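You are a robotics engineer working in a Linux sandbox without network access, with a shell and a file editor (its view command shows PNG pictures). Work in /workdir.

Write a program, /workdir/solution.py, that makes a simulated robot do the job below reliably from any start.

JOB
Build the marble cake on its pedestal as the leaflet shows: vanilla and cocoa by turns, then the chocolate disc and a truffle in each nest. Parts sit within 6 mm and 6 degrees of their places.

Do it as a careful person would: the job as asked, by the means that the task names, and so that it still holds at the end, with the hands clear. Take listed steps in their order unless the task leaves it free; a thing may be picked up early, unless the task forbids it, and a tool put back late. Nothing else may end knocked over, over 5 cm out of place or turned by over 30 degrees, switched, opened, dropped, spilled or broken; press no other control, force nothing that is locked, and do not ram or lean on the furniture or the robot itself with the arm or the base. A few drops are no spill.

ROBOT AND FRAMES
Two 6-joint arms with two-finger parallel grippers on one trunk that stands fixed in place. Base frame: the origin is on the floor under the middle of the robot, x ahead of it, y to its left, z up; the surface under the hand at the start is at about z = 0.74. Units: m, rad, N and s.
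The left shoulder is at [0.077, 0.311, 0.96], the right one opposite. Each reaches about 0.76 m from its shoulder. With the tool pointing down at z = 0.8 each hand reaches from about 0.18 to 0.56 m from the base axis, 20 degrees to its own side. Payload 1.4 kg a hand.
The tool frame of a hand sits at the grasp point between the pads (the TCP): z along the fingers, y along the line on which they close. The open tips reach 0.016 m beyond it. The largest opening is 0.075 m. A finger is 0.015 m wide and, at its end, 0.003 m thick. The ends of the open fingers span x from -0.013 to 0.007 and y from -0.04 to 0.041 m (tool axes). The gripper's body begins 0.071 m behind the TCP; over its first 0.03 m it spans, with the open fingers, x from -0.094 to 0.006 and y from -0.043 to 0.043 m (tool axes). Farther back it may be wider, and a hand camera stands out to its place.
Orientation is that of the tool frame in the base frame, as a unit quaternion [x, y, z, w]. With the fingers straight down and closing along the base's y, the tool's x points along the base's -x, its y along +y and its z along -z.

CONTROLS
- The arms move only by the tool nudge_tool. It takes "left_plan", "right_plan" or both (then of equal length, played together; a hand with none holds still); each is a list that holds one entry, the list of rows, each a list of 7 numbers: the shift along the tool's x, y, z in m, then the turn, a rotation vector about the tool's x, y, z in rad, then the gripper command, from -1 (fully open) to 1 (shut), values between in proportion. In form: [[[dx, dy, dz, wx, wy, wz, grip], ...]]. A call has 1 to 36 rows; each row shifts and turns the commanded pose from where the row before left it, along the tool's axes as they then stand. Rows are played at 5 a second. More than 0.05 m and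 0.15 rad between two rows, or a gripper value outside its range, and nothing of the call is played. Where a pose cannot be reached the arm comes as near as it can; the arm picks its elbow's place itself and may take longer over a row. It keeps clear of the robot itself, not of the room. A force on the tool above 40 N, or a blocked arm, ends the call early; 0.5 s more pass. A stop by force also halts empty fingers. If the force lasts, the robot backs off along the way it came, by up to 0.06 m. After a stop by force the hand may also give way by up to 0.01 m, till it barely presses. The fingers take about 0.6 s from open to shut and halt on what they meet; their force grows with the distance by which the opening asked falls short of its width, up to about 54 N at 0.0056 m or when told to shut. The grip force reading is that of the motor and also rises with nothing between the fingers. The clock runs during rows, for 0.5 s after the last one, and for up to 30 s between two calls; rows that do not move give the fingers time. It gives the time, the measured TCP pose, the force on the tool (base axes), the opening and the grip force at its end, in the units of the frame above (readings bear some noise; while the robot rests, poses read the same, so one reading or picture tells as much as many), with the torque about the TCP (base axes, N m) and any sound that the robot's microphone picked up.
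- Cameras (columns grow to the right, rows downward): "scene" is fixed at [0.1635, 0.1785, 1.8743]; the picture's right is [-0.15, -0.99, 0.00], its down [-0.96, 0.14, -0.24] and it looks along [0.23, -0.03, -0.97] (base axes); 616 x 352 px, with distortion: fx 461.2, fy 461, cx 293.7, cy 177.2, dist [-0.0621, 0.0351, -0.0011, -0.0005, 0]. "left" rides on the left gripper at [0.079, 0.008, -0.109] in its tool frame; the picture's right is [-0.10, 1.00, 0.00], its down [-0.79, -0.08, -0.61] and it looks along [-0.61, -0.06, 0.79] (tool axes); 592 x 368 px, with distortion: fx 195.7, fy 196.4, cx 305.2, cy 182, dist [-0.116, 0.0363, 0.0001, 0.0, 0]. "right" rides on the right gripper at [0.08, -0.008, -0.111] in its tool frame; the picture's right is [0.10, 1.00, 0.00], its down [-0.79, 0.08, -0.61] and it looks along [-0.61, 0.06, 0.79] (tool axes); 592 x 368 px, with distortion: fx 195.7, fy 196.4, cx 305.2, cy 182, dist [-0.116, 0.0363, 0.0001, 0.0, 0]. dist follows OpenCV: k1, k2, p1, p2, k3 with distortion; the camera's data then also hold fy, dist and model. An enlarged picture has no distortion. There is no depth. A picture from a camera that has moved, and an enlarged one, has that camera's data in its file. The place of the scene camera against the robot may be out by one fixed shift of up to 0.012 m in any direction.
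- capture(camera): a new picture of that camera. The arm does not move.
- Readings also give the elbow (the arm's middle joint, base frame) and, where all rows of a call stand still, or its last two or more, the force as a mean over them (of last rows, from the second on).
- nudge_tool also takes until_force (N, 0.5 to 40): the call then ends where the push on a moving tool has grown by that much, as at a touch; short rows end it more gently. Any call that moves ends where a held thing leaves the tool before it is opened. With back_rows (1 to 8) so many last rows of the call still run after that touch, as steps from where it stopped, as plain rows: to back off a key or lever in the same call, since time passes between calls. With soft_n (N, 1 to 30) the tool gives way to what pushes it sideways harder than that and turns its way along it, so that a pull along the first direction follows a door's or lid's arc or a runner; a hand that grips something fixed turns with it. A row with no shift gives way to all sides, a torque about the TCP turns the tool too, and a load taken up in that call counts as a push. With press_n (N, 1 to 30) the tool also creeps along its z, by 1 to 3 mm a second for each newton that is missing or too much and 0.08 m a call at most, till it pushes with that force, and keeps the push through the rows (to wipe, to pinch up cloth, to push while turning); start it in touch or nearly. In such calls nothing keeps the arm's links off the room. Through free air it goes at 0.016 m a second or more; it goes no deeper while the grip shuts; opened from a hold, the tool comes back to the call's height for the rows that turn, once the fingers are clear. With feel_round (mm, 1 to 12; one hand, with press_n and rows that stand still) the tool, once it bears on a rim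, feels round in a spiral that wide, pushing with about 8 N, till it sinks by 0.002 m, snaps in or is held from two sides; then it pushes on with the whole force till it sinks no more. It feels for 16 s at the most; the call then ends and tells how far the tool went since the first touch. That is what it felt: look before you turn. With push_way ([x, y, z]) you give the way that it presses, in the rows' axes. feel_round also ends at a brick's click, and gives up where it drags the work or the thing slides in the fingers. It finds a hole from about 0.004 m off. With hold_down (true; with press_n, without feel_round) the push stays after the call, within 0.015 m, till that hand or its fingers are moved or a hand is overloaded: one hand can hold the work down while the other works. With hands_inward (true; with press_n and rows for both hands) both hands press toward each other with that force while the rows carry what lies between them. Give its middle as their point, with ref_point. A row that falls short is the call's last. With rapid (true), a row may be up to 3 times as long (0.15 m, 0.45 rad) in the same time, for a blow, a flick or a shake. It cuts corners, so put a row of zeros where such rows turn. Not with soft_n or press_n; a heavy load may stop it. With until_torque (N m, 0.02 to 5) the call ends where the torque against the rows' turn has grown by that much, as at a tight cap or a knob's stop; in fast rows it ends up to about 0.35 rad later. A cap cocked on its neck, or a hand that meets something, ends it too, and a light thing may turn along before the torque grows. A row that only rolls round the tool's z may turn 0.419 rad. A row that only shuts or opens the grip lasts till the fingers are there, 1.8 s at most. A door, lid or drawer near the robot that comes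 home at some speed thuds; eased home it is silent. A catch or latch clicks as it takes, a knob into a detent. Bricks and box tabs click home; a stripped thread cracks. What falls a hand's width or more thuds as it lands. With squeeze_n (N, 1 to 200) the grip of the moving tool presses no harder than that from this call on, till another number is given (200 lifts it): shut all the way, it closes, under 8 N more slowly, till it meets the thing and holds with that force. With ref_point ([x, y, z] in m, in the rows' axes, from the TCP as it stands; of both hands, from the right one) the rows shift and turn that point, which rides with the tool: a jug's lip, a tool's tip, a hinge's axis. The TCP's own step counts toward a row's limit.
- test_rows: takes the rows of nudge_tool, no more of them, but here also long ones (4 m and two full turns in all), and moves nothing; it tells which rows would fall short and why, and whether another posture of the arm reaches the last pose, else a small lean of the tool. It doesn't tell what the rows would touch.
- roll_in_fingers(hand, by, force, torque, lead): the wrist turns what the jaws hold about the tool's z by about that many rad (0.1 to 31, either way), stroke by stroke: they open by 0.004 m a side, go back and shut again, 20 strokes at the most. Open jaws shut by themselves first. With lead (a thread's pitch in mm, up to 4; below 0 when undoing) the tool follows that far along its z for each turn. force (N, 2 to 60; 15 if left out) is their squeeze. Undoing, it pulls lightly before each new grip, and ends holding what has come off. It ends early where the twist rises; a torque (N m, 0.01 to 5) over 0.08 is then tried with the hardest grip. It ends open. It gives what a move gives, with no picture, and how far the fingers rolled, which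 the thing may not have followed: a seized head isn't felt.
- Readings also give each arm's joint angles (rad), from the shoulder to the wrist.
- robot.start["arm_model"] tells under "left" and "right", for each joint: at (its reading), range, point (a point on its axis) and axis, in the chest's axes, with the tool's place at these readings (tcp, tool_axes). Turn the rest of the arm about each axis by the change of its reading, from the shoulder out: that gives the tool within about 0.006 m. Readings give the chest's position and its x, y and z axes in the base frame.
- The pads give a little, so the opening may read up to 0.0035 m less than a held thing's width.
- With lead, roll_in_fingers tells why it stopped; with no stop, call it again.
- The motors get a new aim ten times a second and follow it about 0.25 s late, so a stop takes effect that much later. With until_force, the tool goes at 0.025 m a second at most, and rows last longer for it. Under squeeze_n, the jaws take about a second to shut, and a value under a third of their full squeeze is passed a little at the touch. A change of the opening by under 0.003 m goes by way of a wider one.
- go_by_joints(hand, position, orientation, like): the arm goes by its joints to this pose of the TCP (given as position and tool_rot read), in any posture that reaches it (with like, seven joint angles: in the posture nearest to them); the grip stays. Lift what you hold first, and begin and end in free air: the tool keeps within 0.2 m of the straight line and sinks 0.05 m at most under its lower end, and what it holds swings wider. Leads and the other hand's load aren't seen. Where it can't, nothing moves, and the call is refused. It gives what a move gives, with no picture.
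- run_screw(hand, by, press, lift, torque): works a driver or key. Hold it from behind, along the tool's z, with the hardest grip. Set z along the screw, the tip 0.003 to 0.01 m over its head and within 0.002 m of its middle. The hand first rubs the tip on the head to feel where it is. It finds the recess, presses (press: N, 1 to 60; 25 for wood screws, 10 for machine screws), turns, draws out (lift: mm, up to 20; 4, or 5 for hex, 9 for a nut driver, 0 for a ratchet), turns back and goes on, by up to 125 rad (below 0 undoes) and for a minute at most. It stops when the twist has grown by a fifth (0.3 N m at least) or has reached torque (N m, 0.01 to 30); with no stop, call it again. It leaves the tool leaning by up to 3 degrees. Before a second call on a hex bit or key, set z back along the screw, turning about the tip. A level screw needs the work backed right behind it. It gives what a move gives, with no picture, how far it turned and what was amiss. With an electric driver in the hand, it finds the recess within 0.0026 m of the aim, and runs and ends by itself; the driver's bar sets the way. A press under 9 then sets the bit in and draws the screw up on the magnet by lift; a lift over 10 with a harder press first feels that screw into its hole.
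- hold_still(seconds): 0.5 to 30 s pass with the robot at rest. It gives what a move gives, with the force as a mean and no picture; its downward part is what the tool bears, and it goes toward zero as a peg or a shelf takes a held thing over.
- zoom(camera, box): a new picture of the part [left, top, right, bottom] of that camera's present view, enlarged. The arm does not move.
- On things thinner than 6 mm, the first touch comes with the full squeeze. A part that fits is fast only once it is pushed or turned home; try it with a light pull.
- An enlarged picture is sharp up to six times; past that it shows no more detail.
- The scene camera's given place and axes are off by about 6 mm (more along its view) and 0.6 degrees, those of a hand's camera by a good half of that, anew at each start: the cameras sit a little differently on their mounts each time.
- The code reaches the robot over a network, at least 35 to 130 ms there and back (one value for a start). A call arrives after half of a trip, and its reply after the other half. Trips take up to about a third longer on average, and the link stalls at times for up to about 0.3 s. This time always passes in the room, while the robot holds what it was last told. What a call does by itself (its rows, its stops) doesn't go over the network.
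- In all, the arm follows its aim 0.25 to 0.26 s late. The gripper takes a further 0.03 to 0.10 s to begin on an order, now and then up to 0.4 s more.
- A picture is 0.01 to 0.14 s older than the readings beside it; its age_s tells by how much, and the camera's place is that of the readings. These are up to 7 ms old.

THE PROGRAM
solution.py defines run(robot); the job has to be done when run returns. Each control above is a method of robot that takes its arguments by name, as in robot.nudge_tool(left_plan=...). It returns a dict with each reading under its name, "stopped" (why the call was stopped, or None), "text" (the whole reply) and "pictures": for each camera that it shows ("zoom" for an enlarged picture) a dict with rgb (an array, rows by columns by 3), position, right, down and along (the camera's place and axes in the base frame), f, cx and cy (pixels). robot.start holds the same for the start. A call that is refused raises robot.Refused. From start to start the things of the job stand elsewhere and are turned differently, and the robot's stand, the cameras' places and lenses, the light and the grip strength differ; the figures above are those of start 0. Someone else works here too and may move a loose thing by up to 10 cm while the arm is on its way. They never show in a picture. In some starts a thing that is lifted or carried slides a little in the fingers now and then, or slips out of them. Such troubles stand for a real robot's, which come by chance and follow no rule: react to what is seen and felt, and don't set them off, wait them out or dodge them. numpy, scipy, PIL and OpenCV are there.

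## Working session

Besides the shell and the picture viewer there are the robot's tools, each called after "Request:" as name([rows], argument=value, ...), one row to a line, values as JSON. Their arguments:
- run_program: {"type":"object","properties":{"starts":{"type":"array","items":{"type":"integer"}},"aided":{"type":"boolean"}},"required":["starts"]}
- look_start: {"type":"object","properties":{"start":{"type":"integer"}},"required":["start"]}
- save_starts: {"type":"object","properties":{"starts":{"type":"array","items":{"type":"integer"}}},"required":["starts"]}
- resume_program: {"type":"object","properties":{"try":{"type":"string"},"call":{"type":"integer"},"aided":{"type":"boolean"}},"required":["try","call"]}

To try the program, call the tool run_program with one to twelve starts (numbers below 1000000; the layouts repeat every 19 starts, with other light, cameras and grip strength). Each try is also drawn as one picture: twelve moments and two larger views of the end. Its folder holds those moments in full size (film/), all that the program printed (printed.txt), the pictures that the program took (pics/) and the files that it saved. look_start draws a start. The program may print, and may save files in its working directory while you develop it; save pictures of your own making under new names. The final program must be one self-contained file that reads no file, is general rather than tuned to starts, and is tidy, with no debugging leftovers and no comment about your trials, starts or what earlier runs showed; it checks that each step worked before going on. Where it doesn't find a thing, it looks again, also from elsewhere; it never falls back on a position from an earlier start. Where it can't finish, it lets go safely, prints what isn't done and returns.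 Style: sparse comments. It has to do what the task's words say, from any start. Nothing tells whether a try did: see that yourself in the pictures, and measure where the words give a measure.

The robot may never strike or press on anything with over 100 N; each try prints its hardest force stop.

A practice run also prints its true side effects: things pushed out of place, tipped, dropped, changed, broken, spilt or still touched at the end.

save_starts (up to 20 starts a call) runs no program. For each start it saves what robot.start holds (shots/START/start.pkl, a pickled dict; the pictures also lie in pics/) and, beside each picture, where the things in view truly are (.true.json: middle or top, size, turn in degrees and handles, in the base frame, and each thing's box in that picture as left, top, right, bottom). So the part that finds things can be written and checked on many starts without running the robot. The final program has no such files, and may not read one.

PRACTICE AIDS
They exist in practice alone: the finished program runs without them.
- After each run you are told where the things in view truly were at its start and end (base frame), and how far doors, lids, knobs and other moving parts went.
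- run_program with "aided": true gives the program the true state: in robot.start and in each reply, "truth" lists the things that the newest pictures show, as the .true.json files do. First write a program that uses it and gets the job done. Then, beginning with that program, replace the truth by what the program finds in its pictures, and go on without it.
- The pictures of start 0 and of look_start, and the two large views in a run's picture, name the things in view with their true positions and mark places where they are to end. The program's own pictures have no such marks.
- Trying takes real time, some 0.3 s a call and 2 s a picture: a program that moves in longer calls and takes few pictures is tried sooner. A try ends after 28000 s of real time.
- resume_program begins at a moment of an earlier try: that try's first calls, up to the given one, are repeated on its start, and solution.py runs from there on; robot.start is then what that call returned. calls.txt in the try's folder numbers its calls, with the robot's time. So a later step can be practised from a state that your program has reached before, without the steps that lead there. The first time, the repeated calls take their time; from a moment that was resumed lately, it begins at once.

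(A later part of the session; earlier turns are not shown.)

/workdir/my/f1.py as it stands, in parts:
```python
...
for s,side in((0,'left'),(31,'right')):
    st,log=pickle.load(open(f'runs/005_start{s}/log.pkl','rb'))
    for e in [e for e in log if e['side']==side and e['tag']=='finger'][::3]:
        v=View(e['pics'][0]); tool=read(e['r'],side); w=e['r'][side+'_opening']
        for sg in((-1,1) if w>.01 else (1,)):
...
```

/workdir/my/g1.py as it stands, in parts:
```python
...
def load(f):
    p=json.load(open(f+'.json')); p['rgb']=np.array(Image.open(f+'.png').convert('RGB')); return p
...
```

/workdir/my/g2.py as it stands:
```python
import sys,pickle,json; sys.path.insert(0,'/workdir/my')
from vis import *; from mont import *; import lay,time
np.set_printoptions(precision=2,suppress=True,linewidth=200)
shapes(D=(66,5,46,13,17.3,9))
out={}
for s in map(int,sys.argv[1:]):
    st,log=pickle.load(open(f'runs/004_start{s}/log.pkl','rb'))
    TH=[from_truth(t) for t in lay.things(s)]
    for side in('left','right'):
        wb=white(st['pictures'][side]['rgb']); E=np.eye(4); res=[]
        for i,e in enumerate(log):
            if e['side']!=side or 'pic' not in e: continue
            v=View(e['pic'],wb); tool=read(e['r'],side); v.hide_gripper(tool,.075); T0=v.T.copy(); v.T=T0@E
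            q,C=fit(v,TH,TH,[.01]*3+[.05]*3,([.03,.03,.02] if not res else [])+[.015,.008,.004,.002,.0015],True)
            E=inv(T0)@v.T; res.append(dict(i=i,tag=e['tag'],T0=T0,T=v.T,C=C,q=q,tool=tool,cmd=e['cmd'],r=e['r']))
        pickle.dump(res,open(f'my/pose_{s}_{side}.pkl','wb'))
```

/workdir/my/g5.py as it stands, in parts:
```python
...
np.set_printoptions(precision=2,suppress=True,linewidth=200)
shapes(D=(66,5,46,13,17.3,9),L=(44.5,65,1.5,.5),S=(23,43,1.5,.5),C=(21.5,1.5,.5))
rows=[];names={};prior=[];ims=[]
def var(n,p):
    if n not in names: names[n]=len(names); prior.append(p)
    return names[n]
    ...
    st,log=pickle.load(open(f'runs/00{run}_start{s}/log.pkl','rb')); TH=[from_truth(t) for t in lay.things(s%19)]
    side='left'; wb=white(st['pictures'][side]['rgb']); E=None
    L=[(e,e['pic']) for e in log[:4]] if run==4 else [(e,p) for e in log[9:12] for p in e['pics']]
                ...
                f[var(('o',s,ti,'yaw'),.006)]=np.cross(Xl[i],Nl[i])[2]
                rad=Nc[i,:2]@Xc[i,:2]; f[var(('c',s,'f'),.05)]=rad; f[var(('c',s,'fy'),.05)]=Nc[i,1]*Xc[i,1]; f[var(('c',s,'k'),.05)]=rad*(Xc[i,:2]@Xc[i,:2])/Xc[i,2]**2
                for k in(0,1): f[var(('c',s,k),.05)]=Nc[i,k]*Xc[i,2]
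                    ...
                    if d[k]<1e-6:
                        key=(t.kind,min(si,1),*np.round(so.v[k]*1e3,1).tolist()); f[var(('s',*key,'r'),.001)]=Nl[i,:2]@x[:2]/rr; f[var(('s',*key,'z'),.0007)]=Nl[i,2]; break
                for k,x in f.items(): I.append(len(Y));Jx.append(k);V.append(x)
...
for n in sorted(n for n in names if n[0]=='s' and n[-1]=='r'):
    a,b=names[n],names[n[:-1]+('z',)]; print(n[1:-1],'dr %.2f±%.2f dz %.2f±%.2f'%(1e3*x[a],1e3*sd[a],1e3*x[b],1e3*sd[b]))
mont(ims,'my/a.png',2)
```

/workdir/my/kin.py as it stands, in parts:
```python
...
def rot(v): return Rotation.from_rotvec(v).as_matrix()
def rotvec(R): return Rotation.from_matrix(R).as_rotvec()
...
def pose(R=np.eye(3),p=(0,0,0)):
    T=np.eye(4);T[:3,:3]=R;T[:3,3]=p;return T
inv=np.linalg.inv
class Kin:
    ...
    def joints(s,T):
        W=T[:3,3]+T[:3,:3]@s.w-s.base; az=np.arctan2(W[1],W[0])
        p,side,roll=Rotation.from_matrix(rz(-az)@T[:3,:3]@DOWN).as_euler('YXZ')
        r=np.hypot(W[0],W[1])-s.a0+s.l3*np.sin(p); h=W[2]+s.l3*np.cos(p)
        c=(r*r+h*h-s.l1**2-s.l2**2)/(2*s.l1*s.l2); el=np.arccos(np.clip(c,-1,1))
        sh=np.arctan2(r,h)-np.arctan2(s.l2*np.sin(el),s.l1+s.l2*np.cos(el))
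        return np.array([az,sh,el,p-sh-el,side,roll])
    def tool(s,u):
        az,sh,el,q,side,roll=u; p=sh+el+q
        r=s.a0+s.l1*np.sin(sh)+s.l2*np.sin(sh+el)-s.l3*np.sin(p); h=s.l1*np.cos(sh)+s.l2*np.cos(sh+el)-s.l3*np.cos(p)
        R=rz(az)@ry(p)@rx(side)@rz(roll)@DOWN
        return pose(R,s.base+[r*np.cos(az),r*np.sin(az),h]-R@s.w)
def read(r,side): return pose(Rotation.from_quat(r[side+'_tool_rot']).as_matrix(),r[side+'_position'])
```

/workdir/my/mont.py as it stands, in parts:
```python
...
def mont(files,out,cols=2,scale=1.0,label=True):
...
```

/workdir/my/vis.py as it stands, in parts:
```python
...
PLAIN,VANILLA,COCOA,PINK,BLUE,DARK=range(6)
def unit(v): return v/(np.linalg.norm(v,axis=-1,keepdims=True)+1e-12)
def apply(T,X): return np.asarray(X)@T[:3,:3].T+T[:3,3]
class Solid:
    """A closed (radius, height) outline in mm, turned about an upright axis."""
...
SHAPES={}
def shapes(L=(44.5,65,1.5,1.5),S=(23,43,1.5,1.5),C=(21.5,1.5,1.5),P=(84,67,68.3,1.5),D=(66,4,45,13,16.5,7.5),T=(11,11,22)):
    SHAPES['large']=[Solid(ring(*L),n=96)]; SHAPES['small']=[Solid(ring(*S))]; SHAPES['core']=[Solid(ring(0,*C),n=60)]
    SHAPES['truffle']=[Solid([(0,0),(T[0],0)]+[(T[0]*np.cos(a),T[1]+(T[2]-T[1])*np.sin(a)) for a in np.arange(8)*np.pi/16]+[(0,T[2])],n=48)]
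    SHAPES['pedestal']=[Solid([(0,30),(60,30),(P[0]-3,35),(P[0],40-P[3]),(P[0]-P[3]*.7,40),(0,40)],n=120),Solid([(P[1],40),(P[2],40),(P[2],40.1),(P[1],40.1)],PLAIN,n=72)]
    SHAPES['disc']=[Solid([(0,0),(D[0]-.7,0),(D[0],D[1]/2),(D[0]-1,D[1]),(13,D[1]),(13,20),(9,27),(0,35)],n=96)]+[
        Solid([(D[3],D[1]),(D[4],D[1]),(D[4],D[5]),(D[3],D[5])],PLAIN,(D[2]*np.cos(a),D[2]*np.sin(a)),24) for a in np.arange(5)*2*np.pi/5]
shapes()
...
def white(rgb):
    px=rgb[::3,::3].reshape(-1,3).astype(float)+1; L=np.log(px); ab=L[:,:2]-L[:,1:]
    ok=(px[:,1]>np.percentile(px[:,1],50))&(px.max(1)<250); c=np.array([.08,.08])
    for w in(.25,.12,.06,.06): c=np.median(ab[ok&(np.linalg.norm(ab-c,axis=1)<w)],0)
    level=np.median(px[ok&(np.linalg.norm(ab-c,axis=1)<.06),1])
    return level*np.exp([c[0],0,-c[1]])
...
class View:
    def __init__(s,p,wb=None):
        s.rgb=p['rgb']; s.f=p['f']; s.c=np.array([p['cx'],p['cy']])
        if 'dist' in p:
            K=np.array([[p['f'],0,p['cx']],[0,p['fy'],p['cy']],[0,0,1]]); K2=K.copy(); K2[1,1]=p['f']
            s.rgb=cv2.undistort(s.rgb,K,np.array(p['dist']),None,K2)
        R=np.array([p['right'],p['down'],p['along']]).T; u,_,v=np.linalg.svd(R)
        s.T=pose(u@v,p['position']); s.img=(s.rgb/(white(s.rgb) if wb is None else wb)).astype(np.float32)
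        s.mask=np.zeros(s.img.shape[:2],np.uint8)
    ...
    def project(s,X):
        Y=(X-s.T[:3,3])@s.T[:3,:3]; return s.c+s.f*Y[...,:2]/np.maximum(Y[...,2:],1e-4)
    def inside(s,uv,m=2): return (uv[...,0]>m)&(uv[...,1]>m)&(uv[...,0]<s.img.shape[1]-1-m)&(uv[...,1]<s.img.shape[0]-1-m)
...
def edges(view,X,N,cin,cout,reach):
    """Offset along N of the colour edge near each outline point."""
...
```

View /workdir/my/a.png

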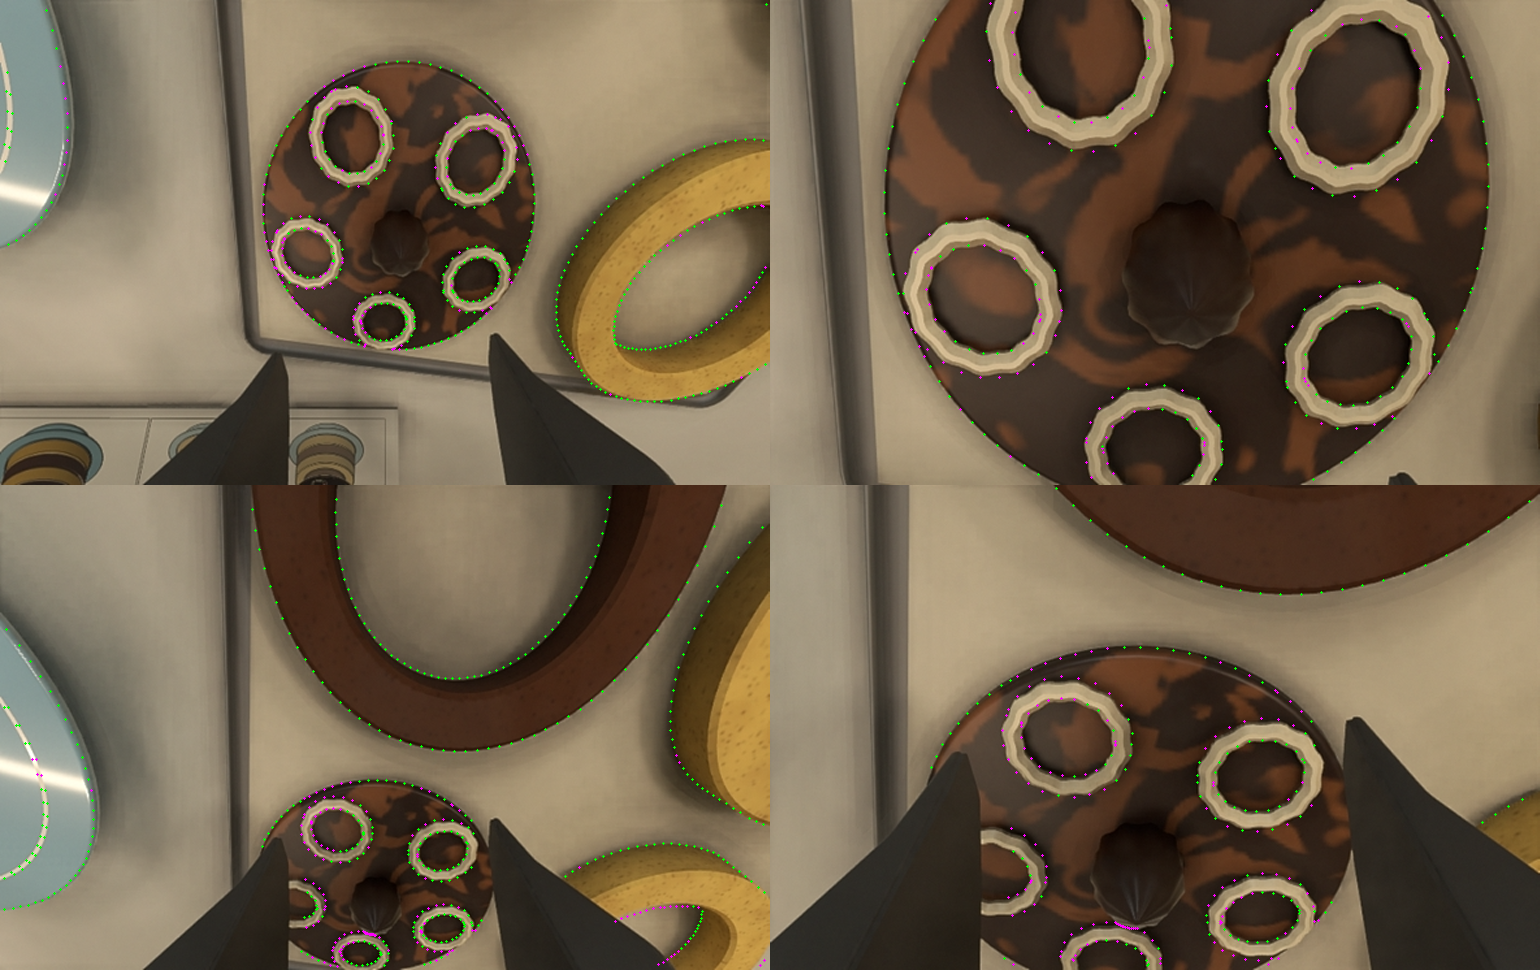

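```bash
cd /workdir; python - <<'E'
s=open('my/vis.py').read()
s=s.replace("s.c=np.array([p['cx'],p['cy']])","s.c=np.array([p['cx'],p['cy']])-.5")
s=s.replace("Solid([(D[3],D[1]),(D[4],D[1]),(D[4],D[5]),(D[3],D[5])],PLAIN","Solid([(D[3]+1.2,D[5]-1.8),(D[4]-1.2,D[5]-1.8),(D[4],D[5]),(D[4]-1.2,D[5]+1.8),(D[3]+1.2,D[5]+1.8),(D[3],D[5])],PLAIN")
s=s.replace("(D[0]-.7,0),(D[0],D[1]/2),(D[0]-1,D[1]),(13,D[1]),(13,20),(9,27)","(D[0]-.5,0),(D[0],1),(D[0],D[1]-1.2),(D[0]-1.2,D[1]),(12.5,D[1]),(12.5,19),(8.5,27)")
s=s.replace("L=(44.5,65,1.5,1.5),S=(23,43,1.5,1.5),C=(21.5,1.5,1.5),P=(84,67,68.3,1.5),D=(66,4,45,13,16.5,7.5),T=(11,11,22)","L=(44.5,65,2,1.5),S=(23,43,2,1.5),C=(21.4,2,1.5),P=(84,65.9,67.4,1.5),D=(66,5,46,12,17.2,8.5),T=(10.7,11,22.3)")
open('my/vis.py','w').write(s)
s=open('my/g5.py').read()
s=s.replace("shapes(D=(66,5,46,13,17.3,9),L=(44.5,65,1.5,.5),S=(23,43,1.5,.5),C=(21.5,1.5,.5))","").replace("key=(t.kind,","f[var('nest',.001)]=Nl[i]@so.at/.046; key=(t.kind,").replace("mont(ims","print('nest',1e3*x[names['nest']]);mont(ims").replace("print(n[1:-1],","sd[a]<3e-4 and print(n[1:-1],").replace("'fy'),.05","'fy'),.0005")
open('my/g5.py','w').write(s)
E
python my/g5.py
cat > my/f2.py <<'E'
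import sys,pickle,json; sys.path.insert(0,'/workdir/my')
from vis import *; from mont import *
from scipy.optimize import least_squares
np.set_printoptions(precision=2,suppress=True,linewidth=220)
data=[];cams=[]
for s in(0,5,15,9,21,31):
    st,log=pickle.load(open(f'runs/005_start{s}/log.pkl','rb'))
    for side in('left','right'):
        cams.append((s,side)); wb=white(st['pictures'][side]['rgb']); M=inv(read(st,side))@View(st['pictures'][side]).T
        for e,w in zip([e for e in log if e['side']==side and e['tag']=='finger'],(0,.022,.049,.075)):
            v=View(e['pics'][0],wb); v.T=M; data.append((len(cams)-1,v,w,e['r'][side+'_opening']))
# vertices: inner far edge high, inner tip far, tip near inner, tip near outer, outer knee, outer high
V0=np.array([[-30,1.3,-19],[-5,0,16],[4,0,16],[4,2.8,16],[6,7,-10],[6,14,-32]],float); off=np.zeros((len(cams),6))
def lines(V,w,sg):
    P=V*[1,sg,1]/1e3+[0,sg*w/2,0]; X=[];Tn=[];K=[]
    for k,n in((0,20),(1,6),(2,3),(3,16),(4,12)):
        if k<2 and w<.03: continue
        u=np.linspace(.1,.9,n) if k!=2 else np.linspace(.35,.65,n)
        X.append(P[k]+np.outer(u,P[k+1]-P[k])); Tn.append(np.tile((P[k+1]-P[k])*sg,(n,1))); K+=[k]*n
    return np.vstack(X),np.vstack(Tn),K
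def cam(v,o): return v.M@pose(rot(o[3:]/1e3),o[:3]/1e3)
for _,v,_,_ in data: v.M=v.T.copy()
V=V0.copy()
for reach in(.005,.004,.002,.001,.001):
    obs=[]
    for c,v,w,_ in data:
        v.T=cam(v,off[c])
        for sg in(-1,1):
            X,Tn,K=lines(V,w,sg); N=unit(np.cross(Tn,X-v.T[:3,3])); r,px,ok=edges(v,X,N,np.full(len(X),DARK),np.zeros(len(X),int),reach)
            obs.append((c,v,w,sg,unit(apply(inv(v.T),X+r[:,None]*N)),ok&v.inside(v.project(X))))
    def res(x):
        V=x[:18].reshape(6,3); o=x[18:].reshape(-1,6); out=[]
        for c,v,w,sg,d,ok in obs:
            T=cam(v,o[c]); X,Tn,K=lines(V,w,sg); N=unit(np.cross(Tn,X-T[:3,3])); r=np.sum(N*(d@T[:3,:3].T),1)[ok]*554/.5; out.append(np.sign(r)*np.sqrt(np.log1p(r*r)))
        pri=np.full((6,3),3.); pri[1:4,2]=.05; pri[0,2]=pri[5,2]=.01; pri[4:,0]=.3
        return np.concatenate(out+[((V-V0)/pri).ravel(),(o/[2,2,4,4,4,4]).ravel(),[(V[2,0]-V[3,0])*10]])
    sol=least_squares(res,np.r_[V.ravel(),off.ravel()],max_nfev=8); V=sol.x[:18].reshape(6,3); off=sol.x[18:].reshape(-1,6); print(np.median(abs(sol.fun)),np.mean([o[5].mean() for o in obs]))
print(V)
for c,o in zip(cams,off): print(c,o)
print(off.mean(0))
E
python my/f2.py
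```

```text
median res/sig 0.29861853140840433
0 ['f -0.1±1.1', 'fy -0.2±0.4', 'k -0.3±0.2', '0 0.4±0.4', '1 -0.5±1.3']
5 ['f -2.1±1.5', 'fy -0.5±0.4', 'k -0.4±0.3', '0 0.1±0.5', '1 -3.0±1.5']
15 ['f -2.0±1.2', 'fy 0.3±0.4', 'k 0.2±0.2', '0 0.7±0.5', '1 -1.4±1.3']
9 ['f -0.5±1.4', 'fy 0.1±0.4', 'k -0.1±0.2', '0 0.0±0.5', '1 -1.1±1.4']
21 ['f -2.6±2.8', 'fy -0.0±0.5', 'k -1.5±0.9', '0 0.1±0.9', '1 -1.9±2.2']
31 ['f -3.4±2.8', 'fy -0.1±0.5', 'k -0.6±1.1', '0 -1.5±0.8', '1 -5.6±2.5']
('core', 0, 19.4, 28.0) dr -0.13±0.25 dz -0.23±0.16
('core', 0, 21.4, 1.5) dr -0.07±0.09 dz 0.15±0.17
('core', 0, 21.4, 26.0) dr -0.06±0.10 dz -0.16±0.21
('disc', 0, 8.5, 27.0) dr 0.67±0.28 dz -0.19±0.35
('disc', 0, 65.5, 0.0) dr 0.55±0.13 dz 0.96±0.20
('disc', 0, 66.0, 1.0) dr -0.17±0.03 dz -0.44±0.12
('disc', 0, 66.0, 3.8) dr -0.10±0.03 dz 0.43±0.10
('disc', 1, 12.0, 8.5) dr 0.02±0.01 dz -0.03±0.09
('disc', 1, 13.2, 6.7) dr -0.97±0.11 dz 1.63±0.15
('disc', 1, 13.2, 10.3) dr -0.06±0.13 dz 0.07±0.17
('disc', 1, 16.0, 6.7) dr 0.77±0.14 dz 1.25±0.18
('disc', 1, 16.0, 10.3) dr 0.27±0.16 dz 0.06±0.19
('disc', 1, 17.2, 8.5) dr 0.15±0.01 dz -0.37±0.09
('large', 0, 44.5, 1.5) dr 0.08±0.03 dz 0.07±0.12
('large', 0, 44.5, 26.0) dr -0.00±0.06 dz -0.38±0.13
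('large', 0, 65.0, 1.5) dr -0.05±0.03 dz 0.17±0.10
('large', 0, 65.0, 26.0) dr -0.05±0.04 dz -0.37±0.11
('pedestal', 0, 83.0, 40.0) dr 0.51±0.17 dz -0.57±0.19
('pedestal', 0, 84.0, 38.5) dr -0.12±0.04 dz 0.16±0.09
('pedestal', 1, 65.9, 40.0) dr -0.09±0.04 dz 0.06±0.09
('pedestal', 1, 65.9, 40.1) dr -0.14±0.04 dz -0.23±0.10
('pedestal', 1, 67.4, 40.0) dr -0.08±0.04 dz -0.15±0.10
('pedestal', 1, 67.4, 40.1) dr -0.06±0.04 dz 0.32±0.09
('small', 0, 23.0, 1.5) dr -0.18±0.29 dz 0.44±0.34
('small', 0, 23.0, 26.0) dr -0.37±0.28 dz -0.40±0.31
('small', 0, 41.0, 28.0) dr 0.00±0.22 dz -0.21±0.17
('small', 0, 43.0, 1.5) dr 0.03±0.03 dz 0.37±0.07
('small', 0, 43.0, 26.0) dr 0.03±0.04 dz -0.19±0.09
('truffle', 0, 9.9, 15.3) dr -0.15±0.25 dz 0.02±0.62
('truffle', 0, 10.5, 13.2) dr -0.25±0.12 dz -0.07±0.63
('truffle', 0, 10.7, 0.0) dr -0.16±0.04 dz 0.27±0.07
('truffle', 0, 10.7, 11.0) dr -0.08±0.13 dz -0.00±0.69
nest 0.037896243787436494
0.952506607289161 0.9634208168270139
0.4660907027377675 0.9102822580645161
0.2952676345281634 0.9414674118090925
0.3104567957345198 0.9656373797396718
0.2693952214740577 0.9878147990945104
[[-36.06   0.98 -19.  ]
 [ -7.92   0.03  15.95]
 [  5.63  -0.02  15.98]
 [  5.88   2.68  16.07]
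 [  5.85   7.53 -11.31]
 [  6.2   15.83 -32.  ]]
(0, 'left') [ -1.08  -0.84 -10.3    3.08   2.77  -2.16]
(0, 'right') [-3.36 -1.76  7.46 -0.25 -4.92  3.54]
(5, 'left') [-1.19  2.71 -1.7   3.15  0.3  -2.59]
(5, 'right') [ 1.33  0.23 -3.9  -0.96 -1.05  4.92]
(15, 'left') [-2.11  3.47 -3.15 -2.06  0.76  5.53]
(15, 'right') [ 2.28  0.98 10.29  4.6   4.34  5.15]
(9, 'left') [ 0.44  2.57  5.48 -0.1  -2.83 -1.31]
(9, 'right') [-0.54  0.23  0.26  2.15 -4.11 -0.06]
(21, 'left') [ 0.27 -1.18 -3.4  -1.41  1.95 -2.91]
(21, 'right') [ 2.81 -3.44 -3.43  3.05  1.16  1.28]
(31, 'left') [ 2.38  0.44 -6.03 -4.94  1.36 -2.1 ]
(31, 'right') [-0.23 -2.78  5.92 -1.87 -2.7  -2.39]
[ 0.08  0.05 -0.21  0.37 -0.25  0.58]
```

```bash
cd /workdir; sed -i 's/^shapes(D=.*$//' my/g2.py; export OMP_NUM_THREADS=1; python my/g2.py 0 5 & python my/g2.py 15 9; wait
cat > my/g4.py <<'E'
import sys,pickle,json; sys.path.insert(0,'/workdir/my')
from vis import *
np.set_printoptions(precision=1,suppress=True,linewidth=220)
OFF={(0,'left'):[-1.08,-0.84,-10.3,3.08,2.77,-2.16],(5,'left'):[-1.19,2.71,-1.7,3.15,0.3,-2.59],(15,'left'):[-2.11,3.47,-3.15,-2.06,0.76,5.53],(9,'left'):[0.44,2.57,5.48,-0.1,-2.83,-1.31]}
def twist(A,B): return np.r_[A[:3,3]-B[:3,3],rotvec(A[:3,:3]@B[:3,:3].T)]
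def jac(K,u): T=K.tool(u); return np.array([twist(K.tool(u+1e-5*e),T)/1e-5 for e in np.eye(6)]).T
def skew(v): return np.cross(np.eye(3),v)
for (s,side),o in OFF.items():
    st,log=pickle.load(open(f'runs/004_start{s}/log.pkl','rb')); o=np.array(o)/1e3
    K=Kin(st,side); R=pickle.load(open(f'my/pose_{s}_{side}.pkl','rb')); Y=[];F={k:[] for k in('joint','toolr','toolt','baser','baset','play','grav','scale')}
    for e in R:
        T=e['tool']; tt=e['T']@inv(pose(rot(o[3:]),o[:3]))@inv(e['T0'])@T; u=K.joints(T); lag=K.joints(e['cmd'])-u; J=jac(K,u); Z=np.zeros((3,3))
        Y.append(twist(tt,T)); F['joint'].append(J); F['toolr'].append(np.r_[Z,T[:3,:3]]); F['toolt'].append(np.r_[T[:3,:3],Z])
        F['baset'].append(np.r_[np.eye(3),Z]); F['baser'].append(np.r_[-skew(T[:3,3]-K.base),np.eye(3)]); F['scale'].append(J*(u-[0,.4,1.4,-2,0,0]))
        F['play'].append(J*np.clip(lag/[.004,.02,.02,.015,.01,.012],-1,1))
        r1=K.l1*np.sin(u[1]); r2=K.l2*np.sin(u[1]+u[2]); r3=-.13*np.sin(u[1:4].sum())
        F['grav'].append(J[:,1:4]*[r1*1.5+r2+r3*.5,r2+r3*.5,r3*.5])
    Y=np.array(Y); w=np.tile([1/.0004]*3+[1/.0015]*3,len(Y)); pr=dict(joint=.02,toolr=.05,toolt=.005,baser=.01,baset=.005,play=.003,grav=.03,scale=.02)
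    tags=np.array([e['tag'] for e in R]); print(s,side,[np.round(white(e['pic']['rgb'])) for e in log if 'pic' in e and e['side']==side][::8])
    for use in(['joint','toolr','toolt','play','scale'],['joint','toolr','toolt','play','baset','baser','grav'],list(pr)):
        A=np.hstack([np.vstack(F[k]) for k in use]); p=np.concatenate([[pr[k]]*F[k][0].shape[1] for k in use])
        x=np.linalg.solve((A*w[:,None]).T@(A*w[:,None])+np.diag(1/p**2),(A*w[:,None]).T@(Y.ravel()*w)); res=(Y.ravel()-A@x).reshape(-1,6)
        xs=np.split(np.round(1e3*x,1),np.cumsum([F[k][0].shape[1] for k in use]))
        print('   far',1e3*res[tags=='far'].std(0),'rand',1e3*res[tags=='rand'].std(0),*([f'{k}{v.tolist()}' for k,v in zip(use,xs)] if len(use)<8 else []))
E
python my/g4.py
```

```text
0 left [array([146., 133., 118.]), array([144., 133., 120.]), array([143., 132., 119.]), array([150., 139., 126.]), array([148., 135., 121.])]
   far [0.9 1.5 0.5 4.5 2.5 5.8] rand [0.2 0.4 0.1 0.6 0.9 1.1] joint[-12.1, 21.5, -8.1, 17.3, 31.0, -0.8] toolr[4.0, -3.4, 7.3] toolt[-2.4, -0.6, -4.5] play[-2.7, -1.1, 0.1, -0.7, -2.7, -1.2] scale[-13.9, -15.2, -6.3, 4.9, -2.0, -8.0]
   far [0.4 0.4 0.3 1.  1.8 1. ] rand [0.1 0.4 0.1 0.5 0.8 1.2] joint[-8.2, -2.1, 7.4, 21.4, 32.5, -0.9] toolr[5.1, -1.8, 7.9] toolt[0.2, -0.5, -1.4] play[-2.7, -1.5, -0.4, -0.9, -2.5, -1.6] baset[8.4, -1.3, -1.1] baser[-1.6, -11.5, -2.1] grav[14.2, 26.8, 31.1]
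   far [0.4 0.4 0.3 1.  1.7 1. ] rand [0.1 0.4 0.1 0.5 0.8 1.2]
5 left [array([198., 166., 142.]), array([206., 173., 148.]), array([203., 170., 146.]), array([191., 160., 137.]), array([210., 176., 151.])]
   far [ 2.4  2.3  1.   7.6  4.7 11.5] rand [0.2 0.4 0.2 1.3 0.9 1.4] joint[-1.7, 46.2, -26.4, 38.0, -11.0, -4.4] toolr[7.6, -4.7, 8.8] toolt[-1.6, 4.2, -6.8] play[-2.5, -1.2, 0.0, -1.0, -3.6, 0.1] scale[-27.6, -9.5, 9.2, 19.7, 56.8, -21.4]
   far [0.7 0.6 0.4 1.9 2.7 1.7] rand [0.2 0.4 0.2 0.9 0.6 1. ] joint[5.4, 6.5, 3.2, 57.3, -21.1, -0.6] toolr[3.1, -7.1, 10.2] toolt[1.3, -1.5, -1.0] play[-2.7, -1.7, -0.2, -0.8, -2.6, -1.4] baset[16.2, 1.8, -2.2] baser[-0.7, -17.0, 1.3] grav[13.7, 18.8, 61.2]
   far [0.7 0.6 0.4 1.7 2.5 1.7] rand [0.2 0.4 0.2 0.8 0.6 0.9]
15 left [array([193., 174., 152.]), array([194., 177., 158.]), array([193., 176., 157.]), array([185., 169., 150.]), array([200., 181., 161.])]
   far [1.7 2.2 0.8 4.4 3.5 7.6] rand [0.3 0.4 0.3 0.7 1.2 0.7] joint[-4.1, 20.0, -24.8, 43.1, 10.3, -12.0] toolr[3.4, 7.0, 75.9] toolt[-3.7, -0.2, 0.4] play[-2.7, -0.9, 0.7, -0.2, -2.4, -0.8] scale[-15.5, -5.9, 2.0, 6.6, 18.8, -12.4]
   far [0.4 0.7 0.3 0.9 1.8 2.2] rand [0.3 0.4 0.2 0.6 1.  0.7] joint[-1.2, 1.6, -11.4, 45.0, 11.4, -13.9] toolr[5.0, -0.9, 74.1] toolt[0.3, 2.8, 1.1] play[-2.6, -1.5, -0.5, -1.0, -2.2, -1.6] baset[10.2, -5.3, -0.4] baser[-1.3, -10.5, -0.3] grav[13.4, 51.6, 42.2]
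   far [0.5 0.7 0.3 0.8 1.6 1.7] rand [0.3 0.4 0.2 0.6 1.  0.6]
9 left [array([161., 148., 125.]), array([168., 156., 134.]), array([162., 150., 128.]), array([166., 154., 132.]), array([183., 168., 143.])]
   far [ 1.4  2.7  1.1  7.3  4.1 11.9] rand [0.3 0.5 0.2 1.1 1.3 1.3] joint[-7.8, 43.0, -21.7, 39.4, 9.7, -2.5] toolr[6.2, 2.7, 7.5] toolt[-4.6, 1.8, -6.5] play[-3.1, -2.0, 0.6, -1.9, -3.4, -1.7] scale[-28.6, -16.5, -3.7, 7.6, 20.7, -17.6]
   far [0.4 0.5 0.3 1.4 2.8 1.8] rand [0.2 0.5 0.2 0.8 1.1 1.2] joint[-3.3, -1.7, 22.2, 43.4, 6.8, -1.0] toolr[7.1, 2.3, 7.2] toolt[-0.5, -0.2, -1.8] play[-3.0, -2.2, -0.2, -2.1, -2.8, -2.7] baset[17.1, -0.4, -1.0] baser[0.6, -17.9, -0.8] grav[22.4, 18.7, 59.1]
   far [0.3 0.5 0.3 1.4 2.7 1.8] rand [0.2 0.5 0.2 0.7 1.1 1.2]
```

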